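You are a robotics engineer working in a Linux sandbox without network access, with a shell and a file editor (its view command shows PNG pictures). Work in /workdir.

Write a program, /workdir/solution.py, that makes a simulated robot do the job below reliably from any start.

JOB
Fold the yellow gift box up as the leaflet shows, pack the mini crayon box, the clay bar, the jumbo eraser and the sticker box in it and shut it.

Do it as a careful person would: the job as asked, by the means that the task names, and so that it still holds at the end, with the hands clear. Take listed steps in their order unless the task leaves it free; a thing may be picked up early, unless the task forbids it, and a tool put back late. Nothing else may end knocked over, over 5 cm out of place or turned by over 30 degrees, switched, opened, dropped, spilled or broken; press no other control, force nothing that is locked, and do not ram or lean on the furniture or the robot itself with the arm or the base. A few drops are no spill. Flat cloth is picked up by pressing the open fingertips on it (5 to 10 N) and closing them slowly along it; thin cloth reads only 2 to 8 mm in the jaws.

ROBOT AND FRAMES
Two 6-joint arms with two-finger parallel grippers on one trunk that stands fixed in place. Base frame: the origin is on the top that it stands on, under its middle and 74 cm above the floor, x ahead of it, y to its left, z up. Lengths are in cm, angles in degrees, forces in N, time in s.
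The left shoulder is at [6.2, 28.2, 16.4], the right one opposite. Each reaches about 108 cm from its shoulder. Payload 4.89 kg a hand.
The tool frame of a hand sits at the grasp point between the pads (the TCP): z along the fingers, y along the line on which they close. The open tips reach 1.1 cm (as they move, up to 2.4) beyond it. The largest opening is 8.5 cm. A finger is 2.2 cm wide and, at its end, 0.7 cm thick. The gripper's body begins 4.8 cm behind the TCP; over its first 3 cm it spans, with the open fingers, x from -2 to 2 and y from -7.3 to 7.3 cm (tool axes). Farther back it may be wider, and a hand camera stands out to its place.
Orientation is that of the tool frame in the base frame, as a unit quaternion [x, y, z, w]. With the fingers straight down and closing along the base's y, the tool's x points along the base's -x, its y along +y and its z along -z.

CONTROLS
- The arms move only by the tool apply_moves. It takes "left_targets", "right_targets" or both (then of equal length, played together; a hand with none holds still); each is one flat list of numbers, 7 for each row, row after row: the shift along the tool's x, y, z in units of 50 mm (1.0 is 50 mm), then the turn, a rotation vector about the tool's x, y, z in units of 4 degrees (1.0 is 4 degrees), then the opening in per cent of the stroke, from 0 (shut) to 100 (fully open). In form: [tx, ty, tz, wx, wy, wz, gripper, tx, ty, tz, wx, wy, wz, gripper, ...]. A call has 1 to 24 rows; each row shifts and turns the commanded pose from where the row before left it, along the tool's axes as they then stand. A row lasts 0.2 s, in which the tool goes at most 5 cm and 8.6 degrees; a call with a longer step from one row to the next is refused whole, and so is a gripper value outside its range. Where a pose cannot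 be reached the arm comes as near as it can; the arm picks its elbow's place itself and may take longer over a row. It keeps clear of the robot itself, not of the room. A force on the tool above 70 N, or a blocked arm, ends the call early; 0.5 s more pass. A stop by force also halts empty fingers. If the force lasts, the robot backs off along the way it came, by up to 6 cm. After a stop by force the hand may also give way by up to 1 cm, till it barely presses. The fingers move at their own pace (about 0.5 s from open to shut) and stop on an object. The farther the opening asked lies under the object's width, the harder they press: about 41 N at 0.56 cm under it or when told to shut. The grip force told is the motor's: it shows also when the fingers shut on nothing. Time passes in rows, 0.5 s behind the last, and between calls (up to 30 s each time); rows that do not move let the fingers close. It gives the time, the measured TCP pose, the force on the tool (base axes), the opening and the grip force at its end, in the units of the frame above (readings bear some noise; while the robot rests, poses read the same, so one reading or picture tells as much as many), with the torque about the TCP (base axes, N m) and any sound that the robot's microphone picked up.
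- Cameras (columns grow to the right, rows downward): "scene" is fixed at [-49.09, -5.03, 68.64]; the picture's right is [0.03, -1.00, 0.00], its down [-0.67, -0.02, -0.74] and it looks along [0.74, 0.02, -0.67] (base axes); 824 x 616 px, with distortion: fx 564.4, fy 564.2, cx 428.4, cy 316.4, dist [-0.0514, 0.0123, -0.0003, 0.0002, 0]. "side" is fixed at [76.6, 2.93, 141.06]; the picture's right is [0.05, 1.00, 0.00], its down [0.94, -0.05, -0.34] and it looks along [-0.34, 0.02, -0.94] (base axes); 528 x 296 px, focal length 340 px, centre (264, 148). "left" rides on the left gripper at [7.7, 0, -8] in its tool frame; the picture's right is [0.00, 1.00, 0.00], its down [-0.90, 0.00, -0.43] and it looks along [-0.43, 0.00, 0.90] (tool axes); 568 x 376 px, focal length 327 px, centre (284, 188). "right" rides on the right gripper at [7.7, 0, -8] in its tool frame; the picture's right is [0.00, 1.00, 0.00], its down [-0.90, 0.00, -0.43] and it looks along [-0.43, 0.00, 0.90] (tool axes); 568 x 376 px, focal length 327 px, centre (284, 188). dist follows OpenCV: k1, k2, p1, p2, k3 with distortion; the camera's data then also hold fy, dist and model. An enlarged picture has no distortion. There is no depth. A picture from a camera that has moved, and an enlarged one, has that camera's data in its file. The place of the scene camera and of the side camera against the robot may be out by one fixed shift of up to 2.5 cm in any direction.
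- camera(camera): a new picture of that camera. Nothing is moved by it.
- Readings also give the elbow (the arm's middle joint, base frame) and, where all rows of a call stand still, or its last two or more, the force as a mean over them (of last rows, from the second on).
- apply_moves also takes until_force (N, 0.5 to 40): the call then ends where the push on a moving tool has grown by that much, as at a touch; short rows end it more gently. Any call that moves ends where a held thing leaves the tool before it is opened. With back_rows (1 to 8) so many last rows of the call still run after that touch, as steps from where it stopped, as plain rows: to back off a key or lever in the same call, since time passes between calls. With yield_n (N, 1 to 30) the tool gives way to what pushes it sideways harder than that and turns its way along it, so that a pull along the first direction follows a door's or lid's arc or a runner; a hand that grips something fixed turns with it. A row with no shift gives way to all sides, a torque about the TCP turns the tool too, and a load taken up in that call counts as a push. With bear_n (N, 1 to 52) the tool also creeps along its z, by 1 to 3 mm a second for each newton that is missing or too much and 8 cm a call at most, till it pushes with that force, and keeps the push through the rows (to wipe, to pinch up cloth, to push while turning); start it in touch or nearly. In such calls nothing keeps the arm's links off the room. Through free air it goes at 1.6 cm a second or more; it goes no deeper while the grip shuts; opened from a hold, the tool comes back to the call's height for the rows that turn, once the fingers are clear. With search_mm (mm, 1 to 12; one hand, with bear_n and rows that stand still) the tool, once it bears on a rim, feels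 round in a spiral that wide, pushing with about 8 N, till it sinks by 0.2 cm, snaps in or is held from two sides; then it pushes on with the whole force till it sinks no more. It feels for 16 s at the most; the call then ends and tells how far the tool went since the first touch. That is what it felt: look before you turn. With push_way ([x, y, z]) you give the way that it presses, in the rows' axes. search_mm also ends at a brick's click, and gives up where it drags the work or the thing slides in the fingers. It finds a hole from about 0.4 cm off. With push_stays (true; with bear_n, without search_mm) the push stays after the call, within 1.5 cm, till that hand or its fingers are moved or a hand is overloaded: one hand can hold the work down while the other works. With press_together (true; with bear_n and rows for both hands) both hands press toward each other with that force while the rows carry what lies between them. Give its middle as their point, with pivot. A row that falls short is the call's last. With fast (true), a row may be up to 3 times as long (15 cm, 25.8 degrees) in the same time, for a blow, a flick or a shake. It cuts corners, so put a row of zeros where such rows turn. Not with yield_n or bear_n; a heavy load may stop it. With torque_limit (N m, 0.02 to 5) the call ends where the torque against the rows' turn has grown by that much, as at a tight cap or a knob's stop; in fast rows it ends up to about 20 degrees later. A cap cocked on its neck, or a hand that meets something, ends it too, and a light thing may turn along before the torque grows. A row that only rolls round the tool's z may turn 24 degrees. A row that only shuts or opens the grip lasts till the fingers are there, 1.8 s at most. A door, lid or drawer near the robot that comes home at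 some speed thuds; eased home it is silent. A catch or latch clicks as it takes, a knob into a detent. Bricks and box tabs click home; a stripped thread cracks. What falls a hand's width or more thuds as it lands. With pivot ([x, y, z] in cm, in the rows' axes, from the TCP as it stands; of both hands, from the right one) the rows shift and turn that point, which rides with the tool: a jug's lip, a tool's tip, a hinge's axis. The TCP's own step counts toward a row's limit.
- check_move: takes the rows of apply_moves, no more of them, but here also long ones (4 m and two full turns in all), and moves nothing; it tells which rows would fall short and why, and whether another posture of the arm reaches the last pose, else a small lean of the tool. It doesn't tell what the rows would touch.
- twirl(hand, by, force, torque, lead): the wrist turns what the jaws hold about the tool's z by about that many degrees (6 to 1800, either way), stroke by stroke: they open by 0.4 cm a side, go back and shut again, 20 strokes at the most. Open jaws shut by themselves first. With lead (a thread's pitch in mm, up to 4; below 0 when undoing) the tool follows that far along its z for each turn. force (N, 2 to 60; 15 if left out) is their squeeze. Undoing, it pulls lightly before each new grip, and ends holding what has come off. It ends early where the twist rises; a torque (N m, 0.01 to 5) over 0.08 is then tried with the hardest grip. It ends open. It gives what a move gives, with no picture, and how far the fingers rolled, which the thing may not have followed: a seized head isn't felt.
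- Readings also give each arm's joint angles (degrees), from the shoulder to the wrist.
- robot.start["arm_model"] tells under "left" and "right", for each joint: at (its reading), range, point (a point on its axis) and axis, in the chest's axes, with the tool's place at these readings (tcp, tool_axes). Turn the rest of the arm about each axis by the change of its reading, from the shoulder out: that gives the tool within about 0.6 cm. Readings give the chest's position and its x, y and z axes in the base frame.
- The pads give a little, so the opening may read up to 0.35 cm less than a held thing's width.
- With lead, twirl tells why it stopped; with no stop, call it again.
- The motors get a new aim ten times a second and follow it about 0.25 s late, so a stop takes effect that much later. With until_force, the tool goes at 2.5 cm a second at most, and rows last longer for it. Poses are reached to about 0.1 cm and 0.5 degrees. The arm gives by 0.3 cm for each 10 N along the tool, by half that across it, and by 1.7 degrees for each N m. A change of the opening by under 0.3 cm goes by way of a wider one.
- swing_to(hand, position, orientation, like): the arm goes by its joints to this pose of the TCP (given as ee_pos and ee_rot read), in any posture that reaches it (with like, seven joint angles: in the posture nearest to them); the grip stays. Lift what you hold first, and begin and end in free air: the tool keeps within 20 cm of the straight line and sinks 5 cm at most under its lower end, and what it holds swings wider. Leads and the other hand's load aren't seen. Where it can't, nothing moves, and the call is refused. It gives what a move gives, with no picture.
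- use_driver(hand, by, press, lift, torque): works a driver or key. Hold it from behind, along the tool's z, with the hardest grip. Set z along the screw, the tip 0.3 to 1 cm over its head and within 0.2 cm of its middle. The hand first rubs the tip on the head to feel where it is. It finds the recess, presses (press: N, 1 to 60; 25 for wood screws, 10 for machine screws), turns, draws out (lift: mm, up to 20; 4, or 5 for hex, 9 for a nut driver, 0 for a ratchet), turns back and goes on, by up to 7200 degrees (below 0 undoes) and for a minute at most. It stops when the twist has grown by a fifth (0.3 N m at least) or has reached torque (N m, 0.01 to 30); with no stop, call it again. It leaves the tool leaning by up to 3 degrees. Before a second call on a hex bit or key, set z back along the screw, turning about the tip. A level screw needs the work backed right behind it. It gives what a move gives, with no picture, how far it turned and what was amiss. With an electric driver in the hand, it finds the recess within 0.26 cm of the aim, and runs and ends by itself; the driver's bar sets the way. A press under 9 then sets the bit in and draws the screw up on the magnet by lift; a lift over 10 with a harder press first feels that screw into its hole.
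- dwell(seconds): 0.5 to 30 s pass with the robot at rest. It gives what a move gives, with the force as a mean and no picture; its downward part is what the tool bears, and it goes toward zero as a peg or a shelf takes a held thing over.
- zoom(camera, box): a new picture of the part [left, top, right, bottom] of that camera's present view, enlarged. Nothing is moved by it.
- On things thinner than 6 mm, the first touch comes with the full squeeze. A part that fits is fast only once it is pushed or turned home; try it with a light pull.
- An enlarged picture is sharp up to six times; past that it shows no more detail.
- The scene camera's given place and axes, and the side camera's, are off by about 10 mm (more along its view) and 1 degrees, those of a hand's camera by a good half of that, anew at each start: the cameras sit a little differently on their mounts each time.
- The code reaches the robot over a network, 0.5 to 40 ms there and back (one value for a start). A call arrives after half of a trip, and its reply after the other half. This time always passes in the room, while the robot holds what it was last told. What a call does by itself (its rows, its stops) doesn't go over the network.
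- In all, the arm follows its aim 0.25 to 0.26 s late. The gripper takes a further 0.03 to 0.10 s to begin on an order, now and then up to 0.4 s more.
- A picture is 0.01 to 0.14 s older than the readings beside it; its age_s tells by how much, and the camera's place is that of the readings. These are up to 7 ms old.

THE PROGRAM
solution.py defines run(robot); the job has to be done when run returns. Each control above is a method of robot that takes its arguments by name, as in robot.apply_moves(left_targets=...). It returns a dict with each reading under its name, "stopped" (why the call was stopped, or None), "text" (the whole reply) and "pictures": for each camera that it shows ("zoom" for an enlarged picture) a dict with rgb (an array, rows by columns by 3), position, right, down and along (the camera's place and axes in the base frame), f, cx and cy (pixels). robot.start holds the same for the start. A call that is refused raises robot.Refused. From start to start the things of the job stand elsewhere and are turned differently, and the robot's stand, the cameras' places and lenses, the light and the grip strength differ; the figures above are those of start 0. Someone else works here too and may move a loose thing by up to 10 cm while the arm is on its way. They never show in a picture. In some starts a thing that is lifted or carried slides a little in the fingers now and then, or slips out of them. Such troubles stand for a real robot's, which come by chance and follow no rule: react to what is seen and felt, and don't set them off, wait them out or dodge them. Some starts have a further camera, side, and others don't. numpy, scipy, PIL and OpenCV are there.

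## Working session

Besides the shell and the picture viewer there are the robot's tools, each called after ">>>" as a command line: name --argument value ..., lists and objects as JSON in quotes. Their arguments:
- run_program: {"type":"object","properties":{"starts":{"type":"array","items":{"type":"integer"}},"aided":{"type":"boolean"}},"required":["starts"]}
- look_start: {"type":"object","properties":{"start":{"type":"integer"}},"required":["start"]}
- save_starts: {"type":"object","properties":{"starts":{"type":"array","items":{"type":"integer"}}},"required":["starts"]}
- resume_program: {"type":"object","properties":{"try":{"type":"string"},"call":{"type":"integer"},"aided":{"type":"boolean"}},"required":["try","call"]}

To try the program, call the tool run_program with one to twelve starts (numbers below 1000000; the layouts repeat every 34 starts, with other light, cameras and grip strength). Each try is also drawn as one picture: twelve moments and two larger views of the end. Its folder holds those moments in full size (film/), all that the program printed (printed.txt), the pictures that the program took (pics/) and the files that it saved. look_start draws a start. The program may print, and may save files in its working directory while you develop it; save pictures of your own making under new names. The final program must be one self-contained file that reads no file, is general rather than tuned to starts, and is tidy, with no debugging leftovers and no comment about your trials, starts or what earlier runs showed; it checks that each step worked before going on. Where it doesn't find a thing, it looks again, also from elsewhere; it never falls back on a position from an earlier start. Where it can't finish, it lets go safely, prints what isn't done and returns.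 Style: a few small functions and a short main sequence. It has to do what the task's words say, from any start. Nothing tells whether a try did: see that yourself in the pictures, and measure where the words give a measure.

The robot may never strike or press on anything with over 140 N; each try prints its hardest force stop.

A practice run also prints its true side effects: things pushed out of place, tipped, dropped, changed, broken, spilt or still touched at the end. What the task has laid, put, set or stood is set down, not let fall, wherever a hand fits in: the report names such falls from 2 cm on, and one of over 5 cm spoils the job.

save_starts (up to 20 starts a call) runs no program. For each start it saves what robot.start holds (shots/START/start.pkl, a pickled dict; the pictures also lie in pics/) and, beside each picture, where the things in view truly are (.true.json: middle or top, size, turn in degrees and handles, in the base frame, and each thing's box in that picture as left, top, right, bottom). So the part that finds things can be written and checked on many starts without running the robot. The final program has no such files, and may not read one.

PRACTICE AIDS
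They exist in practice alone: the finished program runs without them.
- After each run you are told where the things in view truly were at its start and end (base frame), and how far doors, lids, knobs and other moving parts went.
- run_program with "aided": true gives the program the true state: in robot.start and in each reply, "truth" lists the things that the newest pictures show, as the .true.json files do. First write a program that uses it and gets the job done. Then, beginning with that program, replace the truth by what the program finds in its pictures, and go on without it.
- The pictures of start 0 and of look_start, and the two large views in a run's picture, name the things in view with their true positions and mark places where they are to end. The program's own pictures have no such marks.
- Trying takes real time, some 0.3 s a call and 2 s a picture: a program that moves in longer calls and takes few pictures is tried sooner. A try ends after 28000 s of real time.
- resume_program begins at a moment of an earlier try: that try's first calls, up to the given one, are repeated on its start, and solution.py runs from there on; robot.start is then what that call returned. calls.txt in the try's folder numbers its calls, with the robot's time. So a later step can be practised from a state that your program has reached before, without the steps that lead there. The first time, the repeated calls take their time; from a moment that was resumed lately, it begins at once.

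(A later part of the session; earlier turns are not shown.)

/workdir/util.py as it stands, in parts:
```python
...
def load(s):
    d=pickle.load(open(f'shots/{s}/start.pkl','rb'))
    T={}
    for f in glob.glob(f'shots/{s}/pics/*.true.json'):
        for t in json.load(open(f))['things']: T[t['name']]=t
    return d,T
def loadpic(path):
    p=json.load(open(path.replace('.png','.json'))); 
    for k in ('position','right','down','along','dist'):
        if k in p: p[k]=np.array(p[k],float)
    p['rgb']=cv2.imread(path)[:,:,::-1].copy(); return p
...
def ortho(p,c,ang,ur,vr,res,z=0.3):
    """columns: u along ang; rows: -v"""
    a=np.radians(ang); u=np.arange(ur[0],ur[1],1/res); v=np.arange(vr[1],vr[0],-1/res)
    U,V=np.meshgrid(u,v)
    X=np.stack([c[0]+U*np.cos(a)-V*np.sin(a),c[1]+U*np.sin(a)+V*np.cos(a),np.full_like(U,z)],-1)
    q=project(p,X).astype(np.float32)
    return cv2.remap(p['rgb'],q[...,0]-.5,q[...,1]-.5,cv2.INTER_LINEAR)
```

View /workdir/pics/o0.png

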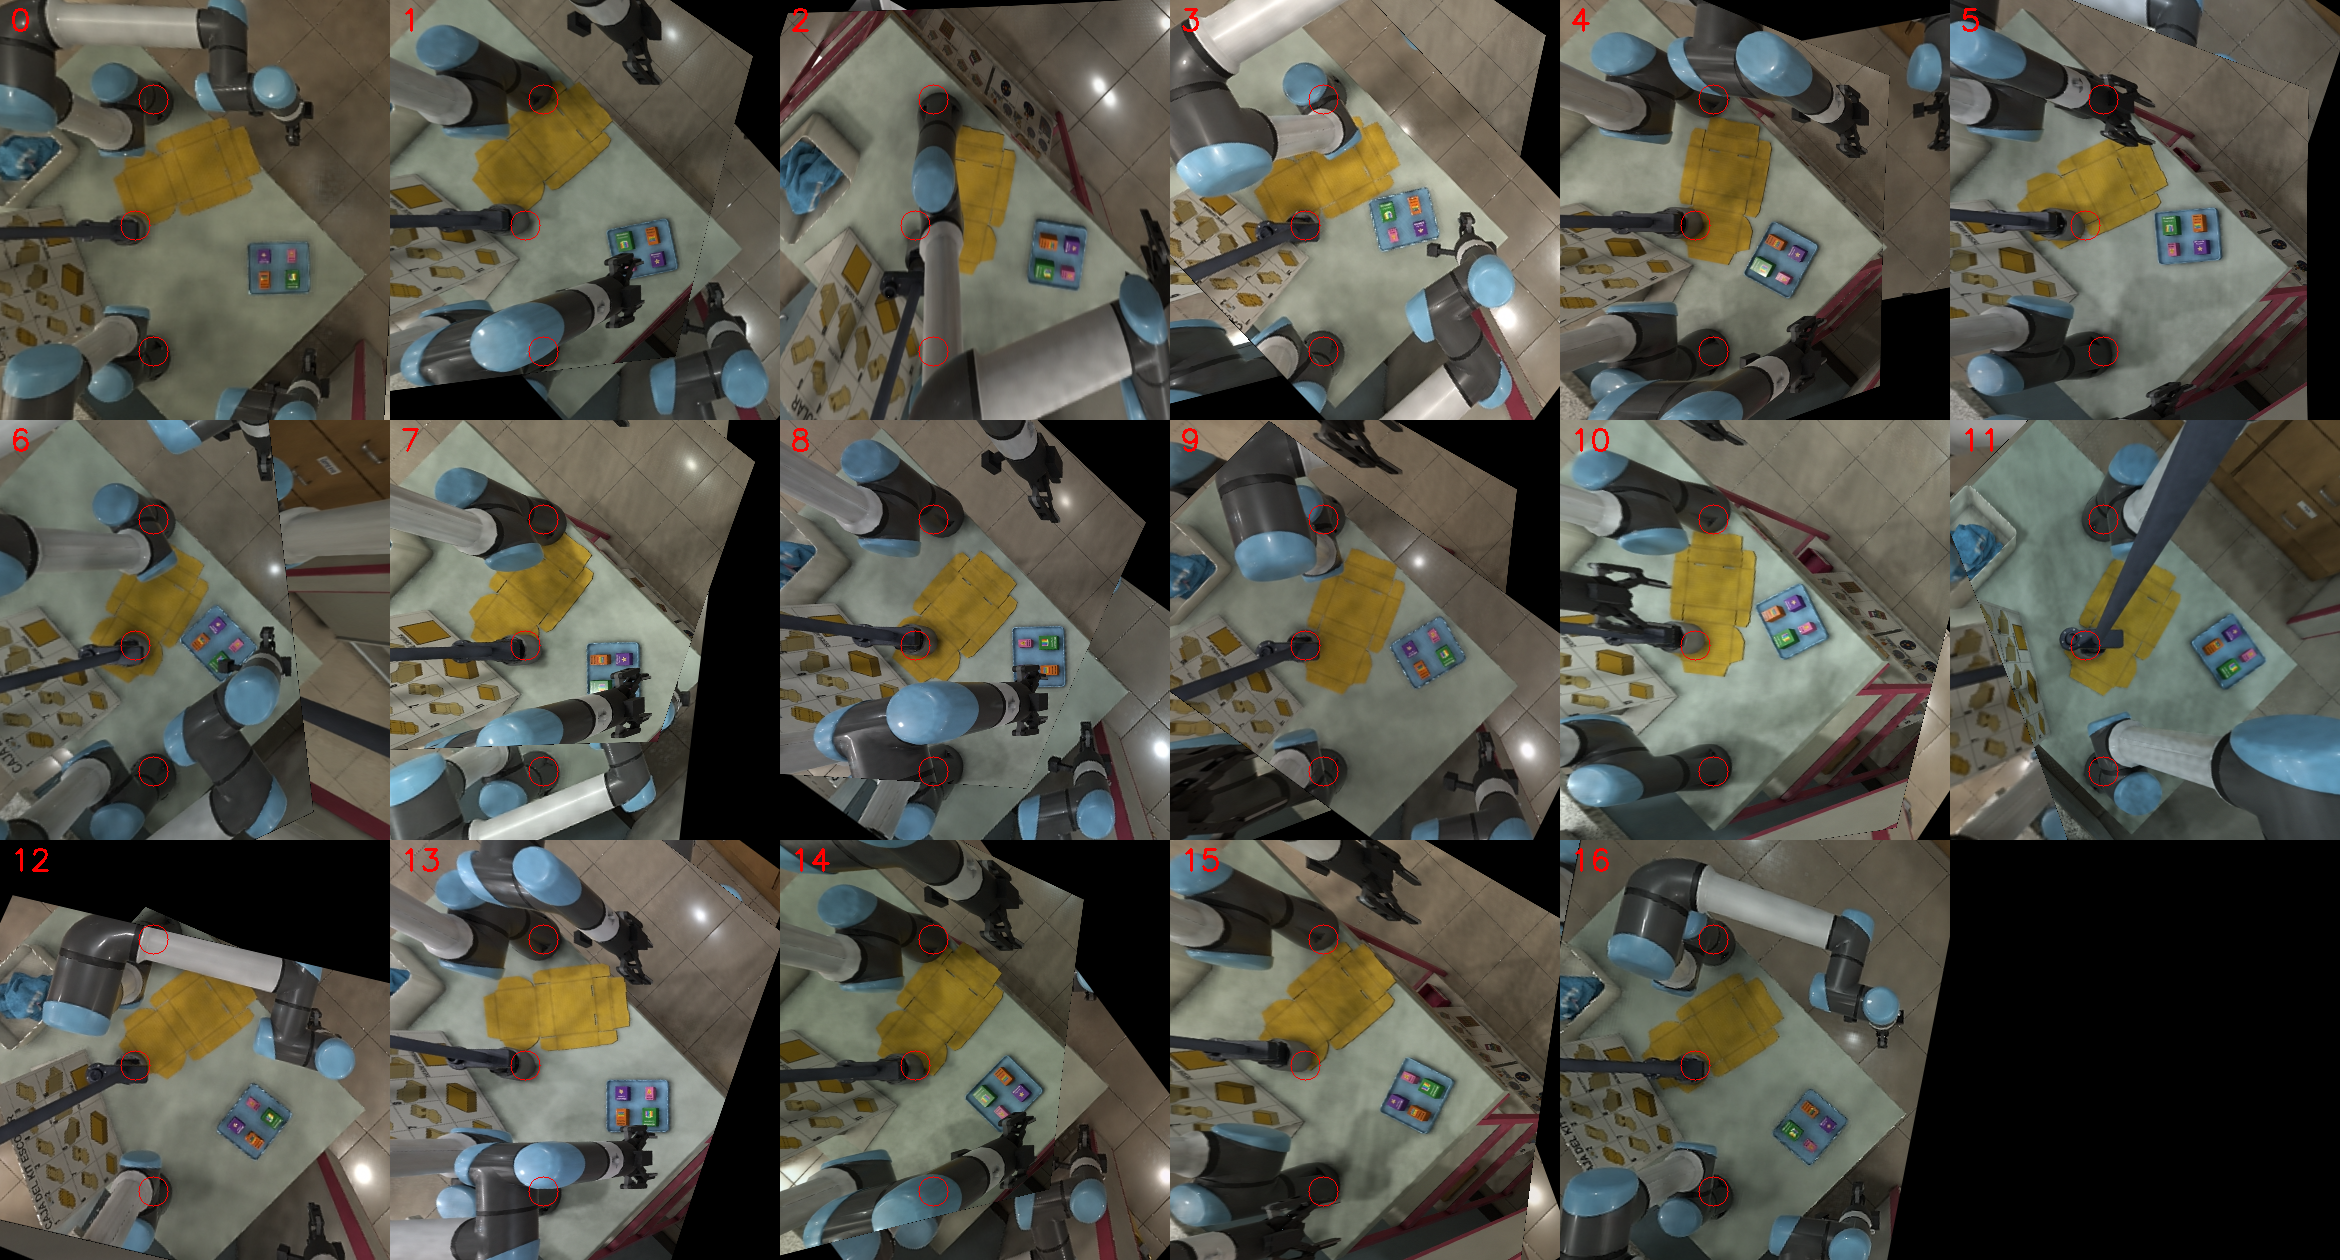

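View /workdir/pics/o17.png

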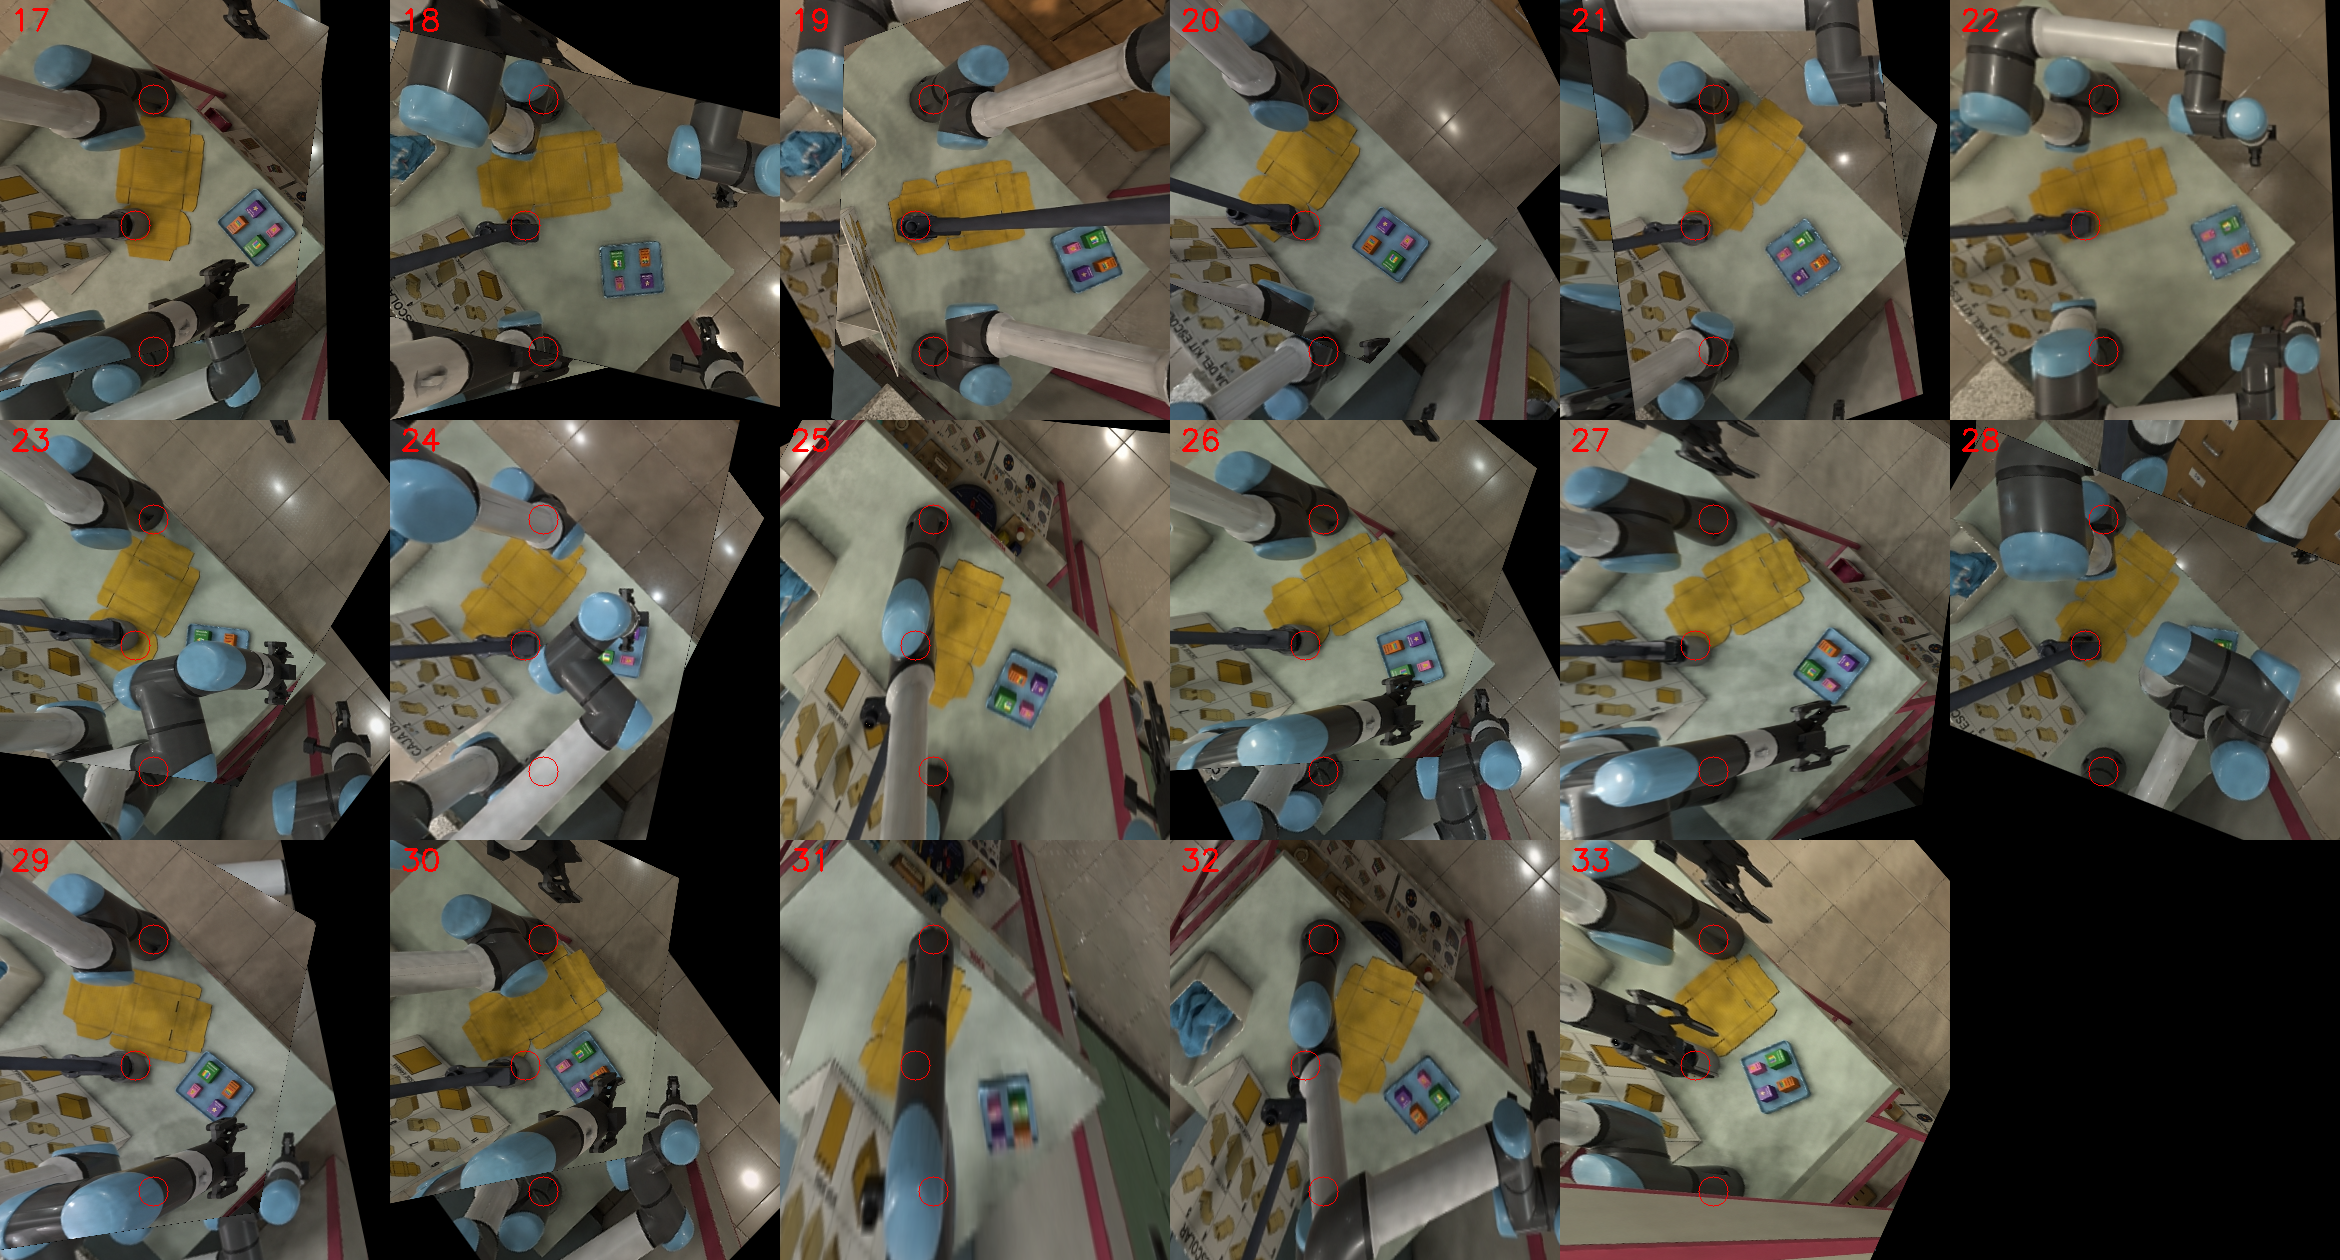

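```bash
cd /workdir
cat > lib0.py <<'E'
import numpy as np, cv2, time
from scipy.spatial.transform import Rotation as Rot
np.set_printoptions(precision=2,suppress=True,linewidth=160)
def Rz(a): return Rot.from_euler('z',a,degrees=True).as_matrix()
def Rax(v,a): v=np.array(v,float); return Rot.from_rotvec(v/np.linalg.norm(v)*np.radians(a)).as_matrix()
DOWN=np.diag([-1.,1,-1])
class Bot:
    def __init__(s,robot):
        s.r=robot; s.last=robot.start; s.cmd={}; s.grip={}
        for h in ('left','right'):
            s.cmd[h]=s.pose(h); s.grip[h]=min(100,max(0,s.last[h+'_finger_gap']/8.5*100))
            if s.grip[h]<5: s.grip[h]=0
    def pose(s,h): return np.array(s.last[h+'_ee_pos']),Rot.from_quat(s.last[h+'_ee_rot']).as_matrix()
    def rows(s,paths,step=4.5,turn=8.0):
        n=len(next(iter(paths.values()))); rows={h:[] for h in paths}; poses={h:[] for h in paths}
        cur={h:s.cmd[h] for h in paths}; g0=dict(s.grip)
        for i in range(n):
            k=1; seg={}
            for h in paths:
                w=paths[h][i]; p=cur[h][0] if w[0] is None else np.array(w[0],float); R=cur[h][1] if w[1] is None else w[1]
                if len(w)>2 and w[2] is not None: g0[h]=w[2]
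                rv=Rot.from_matrix(cur[h][1].T@R).as_rotvec(); seg[h]=(p,rv)
                k=max(k,int(np.ceil(np.linalg.norm(p-cur[h][0])/step-1e-6)),int(np.ceil(np.degrees(np.linalg.norm(rv))/turn-1e-6)))
            for h in paths:
                p,rv=seg[h]; d=(p-cur[h][0])/k
                for j in range(k):
                    P,R=cur[h]; rows[h].append(list(R.T@d/5)+list(np.degrees(rv/k)/4)+[g0[h]])
                    cur[h]=(P+d,R@Rot.from_rotvec(rv/k).as_matrix()); poses[h].append(cur[h])
        return rows,poses
    def play(s,paths,step=4.5,turn=8.0,say=True,**kw):
        rows,poses=s.rows(paths,step,turn); n=len(next(iter(rows.values())))
        for a in range(0,n,24):
            b=min(n,a+24)
            s.last=s.r.apply_moves(**{h+'_targets':[float(x) for r in rows[h][a:b] for x in r] for h in rows},**kw)
            for h in rows: s.cmd[h]=poses[h][b-1]; s.grip[h]=rows[h][b-1][6]
            if s.last['stopped'] or kw.get('bear_n') or kw.get('yield_n'):
                for h in rows: s.cmd[h]=s.pose(h)
            if s.last['stopped']: break
        if say: s.say(list(rows))
        return s.last
    def say(s,hs):
        for h in hs:
            p,R=s.pose(h); e=np.degrees(np.linalg.norm(Rot.from_matrix(R.T@s.cmd[h][1]).as_rotvec()))
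            print(f"t{s.last['time']:.0f} {h[0]} p{p} err{p-s.cmd[h][0]} {e:.1f}d F{np.array(s.last[h+'_ft_force'])} gap {s.last[h+'_finger_gap']}",s.last['stopped'] or '',s.last.get('sound',''))
    def go(s,h,p=None,R=None,g=None,**kw): return s.play({h:[(p,R,g)]},**kw)
    def truth(s): return {t['name']:t for t in s.last.get('truth',[])}
E
cat > solution.py <<'E'
exec(open('/workdir/lib0.py').read())
def run(robot):
    b=Bot(robot)
    t=time.time()
    r=b.go('right',[38,-5,28],Rz(-150)@DOWN)
    print(time.time()-t, r.keys(), r['pictures'].keys()); print(r['text'])
    r=b.go('right',[30,15,28],Rz(-160)@DOWN@Rax([0,1,0],10))
    print(r['text'])
    t=time.time(); r=robot.camera(camera='right'); print(time.time()-t,r.keys(),r['text'],r['truth'])
    print(robot.check_move(right_targets=[0,0,1,0,0,0,100,4,0,0,0,0,0,100,4,0,0,0,0,0,100])['text'])
E
```

```text
(no output)
```

>>> run_program --starts '[0]' --aided true

```text
start 0: the program ran to its end; ended at 5 s after 4 calls; force stops 0; side effects: none; picture: runs/006_start0/film.png
truly, at the start (base frame, cm): yellow gift box middle [23.7, 21.0, 0.2], turned 111.0 degrees; mini crayon box middle [53.6, -15.7, 1.3], turned -178.0 degrees; yellow gift box inside top [23.5, 21.0, 0.3], turned 111.0 degrees; clay bar middle [44.6, -16.0, 1.3], turned -178.0 degrees; jumbo eraser middle [53.3, -8.0, 1.2], turned -178.0 degrees; sticker box middle [44.3, -8.3, 1.3], turned -178.0 degrees; yellow gift box inner wall middle [37.7, 26.3, 0.2], turned to -0.0 degrees (shut 90.0, open 0.0); yellow gift box wall top middle [35.2, 25.4, 0.2], turned to -0.0 degrees (shut 90.0, open 0.0); yellow gift box front wall middle [32.6, 24.4, 0.2], turned to -0.0 degrees (shut 90.0, open 0.0); yellow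 gift box left front ear middle [36.7, 14.1, 0.2], turned to -0.0 degrees (shut 90.0, open 0.0); blue goods tray middle [48.9, -12.2, 0.6], turned -178.0 degrees; yellow gift box right front ear middle [28.9, 34.8, 0.2], turned to -0.0 degrees (shut 90.0, open 0.0)
truly, at the end (base frame, cm): yellow gift box middle [23.7, 21.0, 0.2], turned 111.0 degrees; mini crayon box middle [53.6, -15.7, 1.3], turned -178.0 degrees; yellow gift box inside top [23.5, 21.0, 0.3], turned 111.0 degrees; clay bar middle [44.6, -16.0, 1.3], turned -178.0 degrees; jumbo eraser middle [53.3, -8.0, 1.2], turned -178.0 degrees; sticker box middle [44.3, -8.3, 1.3], turned -178.0 degrees; blue goods tray middle [48.9, -12.2, 0.6], turned -178.0 degrees; yellow gift box left side middle [27.6, 10.7, 0.2], turned to 0.0 degrees (shut 90.0, open 0.0); yellow gift box left front ear middle [36.7, 14.1, 0.2], turned to -0.0 degrees (shut 90.0, open 0.0); yellow gift box left back ear middle [18.7, 7.3, 0.2], turned to 0.0 degrees (shut 90.0, open 0.0); yellow gift box inner wall middle [37.7, 26.3, 0.2], turned to -0.0 degrees (shut 90.0, open 0.0); yellow gift box wall top middle [35.2, 25.4, 0.2], turned to -0.0 degrees (shut 90.0, open 0.0); yellow gift box front wall middle [32.6, 24.4, 0.2], turned to -0.0 degrees (shut 90.0, open 0.0); yellow gift box left lid wing middle [9.5, 5.0, 0.2], turned to 0.0 degrees (shut 90.0, open 0.0); yellow gift box right front ear middle [28.9, 34.8, 0.2], turned to -0.0 degrees (shut 90.0, open 0.0); yellow gift box back wall middle [14.7, 17.6, 0.2], turned to -0.0 degrees (shut 90.0, open 0.0)
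truly, parts that move: yellow gift box inner wall turns from 90 (shut) to 0 (open) degrees: -0 at the start, -0 to -0 on the way, -0 at the end; yellow gift box wall top turns from 90 (shut) to 0 (open) degrees: -0 at the start, -0 to -0 on the way, -0 at the end; yellow gift box front wall turns from 90 (shut) to 0 (open) degrees: -0 at the start, -0 to -0 on the way, -0 at the end; yellow gift box left front ear turns from 90 (shut) to 0 (open) degrees: -0 at the start, -0 to -0 on the way, -0 at the end; yellow gift box right front ear turns from 90 (shut) to 0 (open) degrees: -0 at the start, -0 to -0 on the way, -0 at the end; yellow gift box left side turns from 90 (shut) to 0 (open) degrees: 0 at the start, 0 to 0 on the way, 0 at the end; yellow gift box left back ear turns from 90 (shut) to 0 (open) degrees: 0 at the start, 0 to 0 on the way, 0 at the end; yellow gift box left lid wing turns from 90 (shut) to 0 (open) degrees: 0 at the start, 0 to 0 on the way, 0 at the end
': -178.0, 'tilt': 0, 'foot_top_z': [0.4, 2.2]}, {'name': 'jumbo eraser', 'centre': [53.3, -8.0, 1.2], 'size': [2.6, 4.2, 1.6], 'yaw': -178.0, 'tilt': 0, 'foot_top_z': [0.4, 2.0]}, {'name': 'sticker box', 'centre': [44.3, -8.3, 1.3], 'size': [4.0, 4.5, 1.7], 'yaw': -178.0, 'tilt': 0, 'foot_top_z': [0.4, 2.1]}, {'name': 'blue goods tray', 'centre': [48.9, -12.2, 0.6], 'size': [20.0, 17.0, 1.2], 'yaw': -178.0, 'tilt': 0, 'foot_top_z': [0.0, 1.2]}, {'name': 'yellow gift box left side', 'centre': [27.6, 10.7, 0.2], 'moves': 'turns', 'axis': [-0.94, -0.35, 0.0], 'pivot': [26.7, 12.9, 0.2], 'now': 0.0, 'shut_open': [90.0, 0.0]}, {'name': 'yellow gift box left front ear', 'centre': [36.7, 14.1, 0.2], 'handles': [[38.5, 15.9, 0.2]], 'moves': 'turns', 'axis': [0.35, -0.94, 0.0], 'pivot': [34.0, 13.0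, 0.2], 'now': -0.0, 'shut_open': [90.0, 0.0]}, {'name': 'yellow gift box left back ear', 'centre': [18.7, 7.3, 0.2], 'handles': [[16.4, 7.5, 0.2]], 'moves': 'turns', 'axis': [-0.35, 0.94, 0.0], 'pivot': [21.2, 8.2, 0.2], 'now': 0.0, 'shut_open': [90.0, 0.0]}, {'name': 'yellow gift box inner wall', 'centre': [37.7, 26.3, 0.2], 'handles': [[39.2, 26.9, 0.2]], 'moves': 'turns', 'axis': [0.35, -0.94, 0.0], 'pivot': [35.5, 25.5, 0.2], 'now': -0.0, 'shut_open': [90.0, 0.0]}, {'name': 'yellow gift box wall top', 'centre': [35.2, 25.4, 0.2], 'moves': 'turns', 'axis': [0.35, -0.94, 0.0], 'pivot': [34.9, 25.3, 0.2], 'now': -0.0, 'shut_open': [90.0, 0.0]}, {'name': 'yellow gift box front wall', 'centre': [32.6, 24.4, 0.2], 'moves': 'turns', 'axis': [0.35, -0.94, 0.0], 'pivot': [30.4, 23.6, 0.2], 'now': -0.0, 'shut_open': [90.0, 0.0]}, {'name': 'yellow gift box left lid wing', 'centre': [9.5, 5.0, 0.2], 'handles': [[9.0, 3.3, 0.2]], 'moves': 'turns', 'axis': [-0.94, -0.35, 0.0], 'pivot': [9.2, 6.8, 0.2], 'now': 0.0, 'shut_open': [90.0, 0.0]}, {'name': 'yellow gift box right front ear', 'centre': [28.9, 34.8, 0.2], 'handles': [[31.2, 35.2, 0.2]], 'moves': 'turns', 'axis': [0.35, -0.94, 0.0], 'pivot': [26.1, 33.8, 0.2], 'now': -0.0, 'shut_open': [90.0, 0.0]}, {'name': 'yellow gift box back wall', 'centre': [14.7, 17.6, 0.2], 'moves': 'turns', 'axis': [-0.35, 0.94, 0.0], 'pivot': [17.0, 18.5, 0.2], 'now': -0.0, 'shut_open': [90.0, 0.0]}]
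right hand would fall short: row 2, 3 (row 2: joint 6 at its end (1 is at the shoulder); short by 4.0 cm and 1.0 degrees; no clear posture reaches the last pose from here; it does with the tool turned by [30.0, -5.0, 0.0] degrees about the base axes)
```

```bash
cd /workdir; cut -c1-700 runs/006_start0/printed.txt | head -40; ls runs/006_start0/pics
```

```text
t4 r p[38.94 -6.3  28.06] err[ 0.94 -1.3   0.06] 5.6d F[0.4 0.  0.3] gap 8.54  
3.0447957515716553 dict_keys(['stopped', 'text', 'time', 'left_ee_pos', 'left_ee_rot', 'left_ft_force', 'left_wrist_torque', 'left_finger_gap', 'left_finger_force', 'left_joint angles', 'left_elbow', 'right_ee_pos', 'right_ee_rot', 'right_ft_force', 'right_wrist_torque', 'right_finger_gap', 'right_finger_force', 'right_joint angles', 'right_elbow', 'right hand out of reach, approached as far as the arm can', "right joints allow a turn about the tool's z of", 'chest position', 'chest axes', 'truth', 'pictures']) dict_keys([])
time: 4.3
left_ee_pos: [59.1, 29.52, 30.1]
left_ee_rot: [0.0, 1.0, 0.0, 0.0]
left_ft_force: [0.0, -0.9, 0.6]
left_wrist_torque: [0.02, -0.01, -0.03]
left_finger_gap: 8.52
left_finger_force: 0.1
left_joint angles: [-1.0, 5.3, 0.0, 91.1, 96.4, 90.0, -1.0]
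left_elbow: [10.35, 41.53, 58.73]
right_ee_pos: [38.94, -6.3, 28.06]
right_ee_rot: [0.952, 0.306, -0.001, -0.002]
right_ft_force: [0.4, 0.0, 0.3]
right_wrist_torque: [-0.03, -0.02, 0.01]
right_finger_gap: 8.54
right_finger_force: 0.1
right_joint angles: [31.2, -2.7, 0.0, 102.4, 99.7, 89.7, 175.6]
right_elbow: [3.94, -42.51, 59.07]
right hand out of reach, approached as far as the arm can: row 19 (row 19: joint 6 at its end (1 is at the shoulder); short by 1.6 cm and 6.0 degrees)
right joints allow a turn about the tool's z of: [0.0, -350.0]
chest position: [-0.02, -0.01, 16.39]
chest axes: [[1.0, 0.0, 0.0], [0.0, 1.0, 0.0], [0.0, 0.0, 1.0]]
t5 r p[38.79 -6.05 28.04] err[  8.79 -21.05   0.04] 19.0d F[ 0.4  0.4 -0.7] gap 8.54  
time: 5.1
left_ee_pos: [59.11, 29.52, 30.11]
left_ee_rot: [0.0, 1.0, 0.0, 0.0]
left_ft_force: [0.0, -0.4, -0.2]
left_wrist_torque: [0.0, 0.02, -0.02]
left_finger_gap: 8.52
left_finger_force: 0.1
left_joint angles: [-1.0, 5.3, 0.0, 91.1, 96.4, 90.0, -1.0]
left_elbow: [10.35, 41.53, 58.73]
right_ee_pos: [38.79, -6.05, 28.04]
right_ee_rot: [0.951, 0.31, -0.001, -0.002]
right_ft_force: [0.4, 0.4, -0.7]
right_wrist_torque: [0.01, 0.01, -0.02]
right_finger_gap: 8.54
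right_finger_force: 0.1
right_joint angles: [31.5, -2.5, 0.0, 102.2, 99.7, 89.7, 175.3]
000_left.json
000_left.png
000_right.json
000_right.png
000_scene.json
000_scene.png
000_side.json
000_side.png
004_right.json
004_right.png
```

```bash
cd /workdir; cat > kin.py <<'E'
import numpy as np
from scipy.spatial.transform import Rotation as Rot
def _r(v,a): return Rot.from_rotvec(np.array(v,float)*np.radians(a)).as_matrix()
LIM=np.array([[-170,170],[-95,112],[2,164],[-66,273],[-170,170],[-175,175]],float)
# left arm at zero: upper arm up, forearm up ; right arm is the mirror image in y
def fk(h,q):
    """q: 6 angles. returns tcp,R,points"""
    q1,q2,q3,q4,q5,q6=q
    A=_r([0,0,-1],q1); b=np.array([6,42,16.4])
    sh=b+A@[0,-13.8,0]; B=A@_r([0,1,0],q2)
    e0=sh+B@[0,0,42.5]; e1=e0+A@[0,13.1,0]; C=B@_r([0,1,0],q3)
    w1=e1+C@[0,0,39.2]; w2=w1+A@[0,-12.7,0]; D=C@_r([0,-1,0],q4)
    w3=w2+D@[10,0,0]; E=D@_r([1,0,0],q5-90); F=E@_r([0,0,1],q6)
    R=F@np.diag([-1.,1,-1]); fl=w3+R[:,2]*10; tcp=w3+R[:,2]*24.2
    P=np.array([b,sh,e0,e1,w1,w2,w3,fl,tcp])
    if h=='right':
        M=np.diag([1.,-1,1]); P=P@M; R=M@R@M
    return P[-1],R,P
def ik(h,p,R,flip=False):
    p=np.array(p,float)
    if h=='right':
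        M=np.diag([1.,-1,1]); p=M@p; R=M@R@M
    w=p-R[:,2]*24.2-[6,42,16.4]; r=np.hypot(w[0],w[1]); off=13.4
    if r<off+1e-6: return None
    a=np.arctan2(w[1],w[0])+np.arcsin(off/r)
    A=_r([0,0,1],np.degrees(a)); F=A.T@R@np.diag([-1.,1,-1]); z=F[:,2]
    t=np.arcsin(np.clip(-z[1],-1,1)); pit=np.arctan2(z[0],z[2])
    if flip: t=np.pi-t; pit+=np.pi
    q5=(np.degrees(t)+90+180)%360-180
    D=_r([0,1,0],np.degrees(pit)); G=(D@_r([1,0,0],np.degrees(t))).T@F; q6=np.degrees(np.arctan2(G[1,0],G[0,0]))
    u=A.T@w-D@[10,0,0]; L=np.hypot(u[0],u[2]); c=(L*L-42.5**2-39.2**2)/(2*42.5*39.2)
    if abs(c)>1: return None
    q3=np.arccos(c); q2=np.arctan2(u[0],u[2])-np.arctan2(39.2*np.sin(q3),42.5+39.2*np.cos(q3))
    q4=(np.degrees(q2+q3-pit)+76)%360-76
    return np.array([-np.degrees(a),np.degrees(q2),np.degrees(q3),q4,q5,q6])
if __name__=='__main__':
    from util import *
    np.set_printoptions(precision=2,suppress=True)
    for s in range(3):
        d,T=load(s)
        for h in('left','right'):
            q=np.delete(d['arm_model'][h]['at'],2); p,R,P=fk(h,q)
            print(p-d[h+'_ee_pos'],(P[3]-d[h+'_elbow']),ik(h,d[h+'_ee_pos'],Rot.from_quat(d[h+'_ee_rot']).as_matrix())-q)
    print(ik('right',[38.94,-6.3,28.06],Rot.from_quat([0.952, 0.306, -0.001, -0.002]).as_matrix()))
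E
python3 kin.py
cat > solution.py <<'E'
exec(open('/workdir/lib0.py').read())
import pickle
def run(robot):
    b=Bot(robot)
    T={}
    def shot(c):
        r=robot.camera(camera=c)
        for t in r['truth']: T[t['name']]=t
    R=Rz(21)@DOWN@Rax([0,1,0],25.5)
    def cam(c): return np.array(c)-R@[7.7,0,-8]
    b.go('left',[55,45,32])
    b.go('right',cam([30,10,40]),R); shot('right')
    b.go('right',cam([23.7,21,38]),R); shot('right')
    b.go('right',cam([30,23.4,25]),R); shot('right')
    b.go('right',cam([30,12,25]),R); shot('right')
    b.go('right',cam([17,14,36]),R); shot('right')
    print(b.last['right_joint angles'])
    pickle.dump(T,open('T.pkl','wb'))
E
```

```text
[0.02 0.01 0.01] [-0.39 -0.16 -0.01] [ 0.01 -0.03  0.05  0.03  0.    0.01]
[-0.   -0.03  0.01] [-0.    0.11  0.09] [0.03 0.01 0.   0.01 0.   0.03]
[ 0.01 -0.    0.01] [ 0.02 -0.12 -0.01] [-0.   -0.    0.02  0.01  0.   -0.  ]
[ 0.01 -0.    0.  ] [0.11 0.13 0.37] [ 0.   -0.01  0.01  0.01  0.    0.  ]
[ 0.    0.01 -0.01] [-0.13 -0.21  0.13] [ 0.01 -0.   -0.02 -0.03  0.01  0.01]
[ 0.   -0.01 -0.02] [ 0.23 -0.08  0.08] [ 0.01  0.   -0.03 -0.02  0.    0.01]
[ 31.16  -2.64 102.31  99.61  89.75 175.52]
```

>>> run_program --starts '[0]' --aided true

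```text
start 0: the program ran to its end; ended at 11 s after 11 calls; force stops 0; side effects: none; picture: runs/007_start0/film.png
truly, at the start (base frame, cm): yellow gift box middle [23.7, 21.0, 0.2], turned 111.0 degrees; mini crayon box middle [53.6, -15.7, 1.3], turned -178.0 degrees; yellow gift box inside top [23.5, 21.0, 0.3], turned 111.0 degrees; clay bar middle [44.6, -16.0, 1.3], turned -178.0 degrees; jumbo eraser middle [53.3, -8.0, 1.2], turned -178.0 degrees; sticker box middle [44.3, -8.3, 1.3], turned -178.0 degrees; yellow gift box inner wall middle [37.7, 26.3, 0.2], turned to -0.0 degrees (shut 90.0, open 0.0); yellow gift box wall top middle [35.2, 25.4, 0.2], turned to -0.0 degrees (shut 90.0, open 0.0); yellow gift box front wall middle [32.6, 24.4, 0.2], turned to -0.0 degrees (shut 90.0, open 0.0); yellow gift box left front ear middle [36.7, 14.1, 0.2], turned to -0.0 degrees (shut 90.0, open 0.0); blue goods tray middle [48.9, -12.2, 0.6], turned -178.0 degrees; yellow gift box right front ear middle [28.9, 34.8, 0.2], turned to -0.0 degrees (shut 90.0, open 0.0)
truly, at the end (base frame, cm): yellow gift box middle [23.7, 21.0, 0.2], turned 111.0 degrees; mini crayon box middle [53.6, -15.7, 1.3], turned -178.0 degrees; yellow gift box inside top [23.5, 21.0, 0.3], turned 111.0 degrees; clay bar middle [44.6, -16.0, 1.3], turned -178.0 degrees; jumbo eraser middle [53.3, -8.0, 1.2], turned -178.0 degrees; sticker box middle [44.3, -8.3, 1.3], turned -178.0 degrees; yellow gift box back wall middle [14.7, 17.6, 0.2], turned to -0.0 degrees (shut 90.0, open 0.0); yellow gift box left back ear middle [18.7, 7.3, 0.2], turned to 0.0 degrees (shut 90.0, open 0.0); yellow gift box left side middle [27.6, 10.7, 0.2], turned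 to 0.0 degrees (shut 90.0, open 0.0); yellow gift box lid middle [6.3, 14.4, 0.2], turned to -0.0 degrees (shut 90.0, open 0.0); yellow gift box left lid wing middle [9.5, 5.0, 0.2], turned to 0.0 degrees (shut 90.0, open 0.0); yellow gift box front wall middle [32.6, 24.4, 0.2], turned to -0.0 degrees (shut 90.0, open 0.0); yellow gift box right back ear middle [10.9, 28.0, 0.2], turned to 0.0 degrees (shut 90.0, open 0.0); yellow gift box right side middle [19.8, 31.4, 0.2], turned to 0.0 degrees (shut 90.0, open 0.0); yellow gift box left front ear middle [36.7, 14.1, 0.2], turned to -0.0 degrees (shut 90.0, open 0.0); yellow gift box wall top middle [35.2, 25.4, 0.2], turned to -0.0 degrees (shut 90.0, open 0.0)
truly, parts that move: yellow gift box inner wall turns from 90 (shut) to 0 (open) degrees: -0 at the start, -0 to -0 on the way, -0 at the end; yellow gift box wall top turns from 90 (shut) to 0 (open) degrees: -0 at the start, -0 to -0 on the way, -0 at the end; yellow gift box front wall turns from 90 (shut) to 0 (open) degrees: -0 at the start, -0 to -0 on the way, -0 at the end; yellow gift box left front ear turns from 90 (shut) to 0 (open) degrees: -0 at the start, -0 to -0 on the way, -0 at the end; yellow gift box right front ear turns from 90 (shut) to 0 (open) degrees: -0 at the start, -0 to -0 on the way, -0 at the end; yellow gift box left side turns from 90 (shut) to 0 (open) degrees: 0 at the start, 0 to 0 on the way, 0 at the end; yellow gift box left back ear turns from 90 (shut) to 0 (open) degrees: 0 at the start, 0 to 0 on the way, 0 at the end; yellow gift box back wall turns from 90 (shut) to 0 (open) degrees: -0 at the start, -0 to -0 on the way, -0 at the end
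t2 l p[54.97 45.11 32.08] err[-0.03  0.11  0.08] 0.1d F[ 0.6 -0.2 -0.7] gap 8.52  
t5 r p[33.49 11.19 29.37] err[ 0.22 -0.07 -0.09] 0.3d F[ 0.4  0.4 -0.7] gap 8.54  
t6 r p[27.14 22.3  27.38] err[ 0.17  0.04 -0.08] 0.4d F[-0.1  0.6 -0.2] gap 8.54  
t9 r p[33.3  24.75 14.52] err[0.03 0.09 0.06] 0.1d F[0.  0.1 0.1] gap 8.54  
t10 r p[33.31 13.23 14.39] err[ 0.04 -0.03 -0.07] 0.3d F[0.4 0.6 0.3] gap 8.54  
t11 r p[20.23 15.09 25.69] err[-0.04 -0.17  0.23] 0.3d F[ 0.5  1.  -0.4] gap 8.54  
[56.7, 21.7, 0.0, 75.2, 75.8, 75.6, 33.2]
```

```bash
cd /workdir; ls runs/007_start0 runs/007_start0/pics | tr '\n' ' '; cat > o2.py <<'E'
from util import *
np.set_printoptions(precision=2,suppress=True)
T=pickle.load(open('runs/007_start0/T.pkl','rb'))
a=np.radians(20.6); M=np.array([[np.cos(a),np.sin(a)],[-np.sin(a),np.cos(a)]])
f=lambda p: M@(np.array(p[:2])-[23.7,21.0])
for k,t in T.items():
    if 'pivot' in t: print(k[16:],f(t['centre']),f(t['pivot']),[f(h) for h in t.get('handles',[])],M@t['axis'][:2])
fs=sorted(glob.glob('runs/007_start0/pics/0*_right.png'))[1:]
ims=[ortho(loadpic(f),(23.7,21),20.6,(-33,20),(-16,16),18)[:,:,::-1] for f in fs]
cv2.imwrite('pics/t.png',np.vstack([np.hstack([ims[1],ims[2]]),np.hstack([ims[4],cv2.resize(cv2.imread(fs[1]),ims[0].shape[1::-1])])]))
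E
python3 o2.py
```

```text
runs/007_start0: T.pkl calls.txt film film.png pics printed.txt solution.py  runs/007_start0/pics: 000_left.json 000_left.png 000_right.json 000_right.png 000_scene.json 000_scene.png 000_side.json 000_side.png 004_right.json 004_right.png 006_right.json 006_right.png 008_right.json 008_right.png 010_right.json 010_right.png 013_right.json 013_right.png left front ear [  9.74 -11.03] [  6.83 -11.11] [array([12.06, -9.98])] [-0. -1.]
left side [  0.03 -11.01] [-0.04 -8.64] [] [-1.  0.]
front wall [9.53 0.05] [7.19 0.08] [] [-0. -1.]
wall top [12.31  0.07] [12.    0.08] [] [-0. -1.]
left back ear [ -9.5  -11.06] [ -6.84 -11.1 ] [array([-11.58, -10.07])] [0. 1.]
inner wall [14.97  0.04] [12.63  0.06] [array([16.58,  0.07])] [-0. -1.]
back wall [-9.62 -0.02] [-7.15  0.02] [] [0. 1.]
right front ear [ 9.72 11.09] [ 6.75 11.14] [array([12.02, 10.65])] [-0. -1.]
right side [ 0.01 11.11] [-0.05  8.67] [] [ 1. -0.]
left lid wing [-18.92  -9.98] [-18.57  -8.19] [array([-19.99, -11.4 ])] [-1.  0.]
right back ear [-9.52 11.06] [-6.83 11.11] [array([-11.59,  10.66])] [0. 1.]
lid [-18.61  -0.06] [-11.96   0.01] [] [0. 1.]
```

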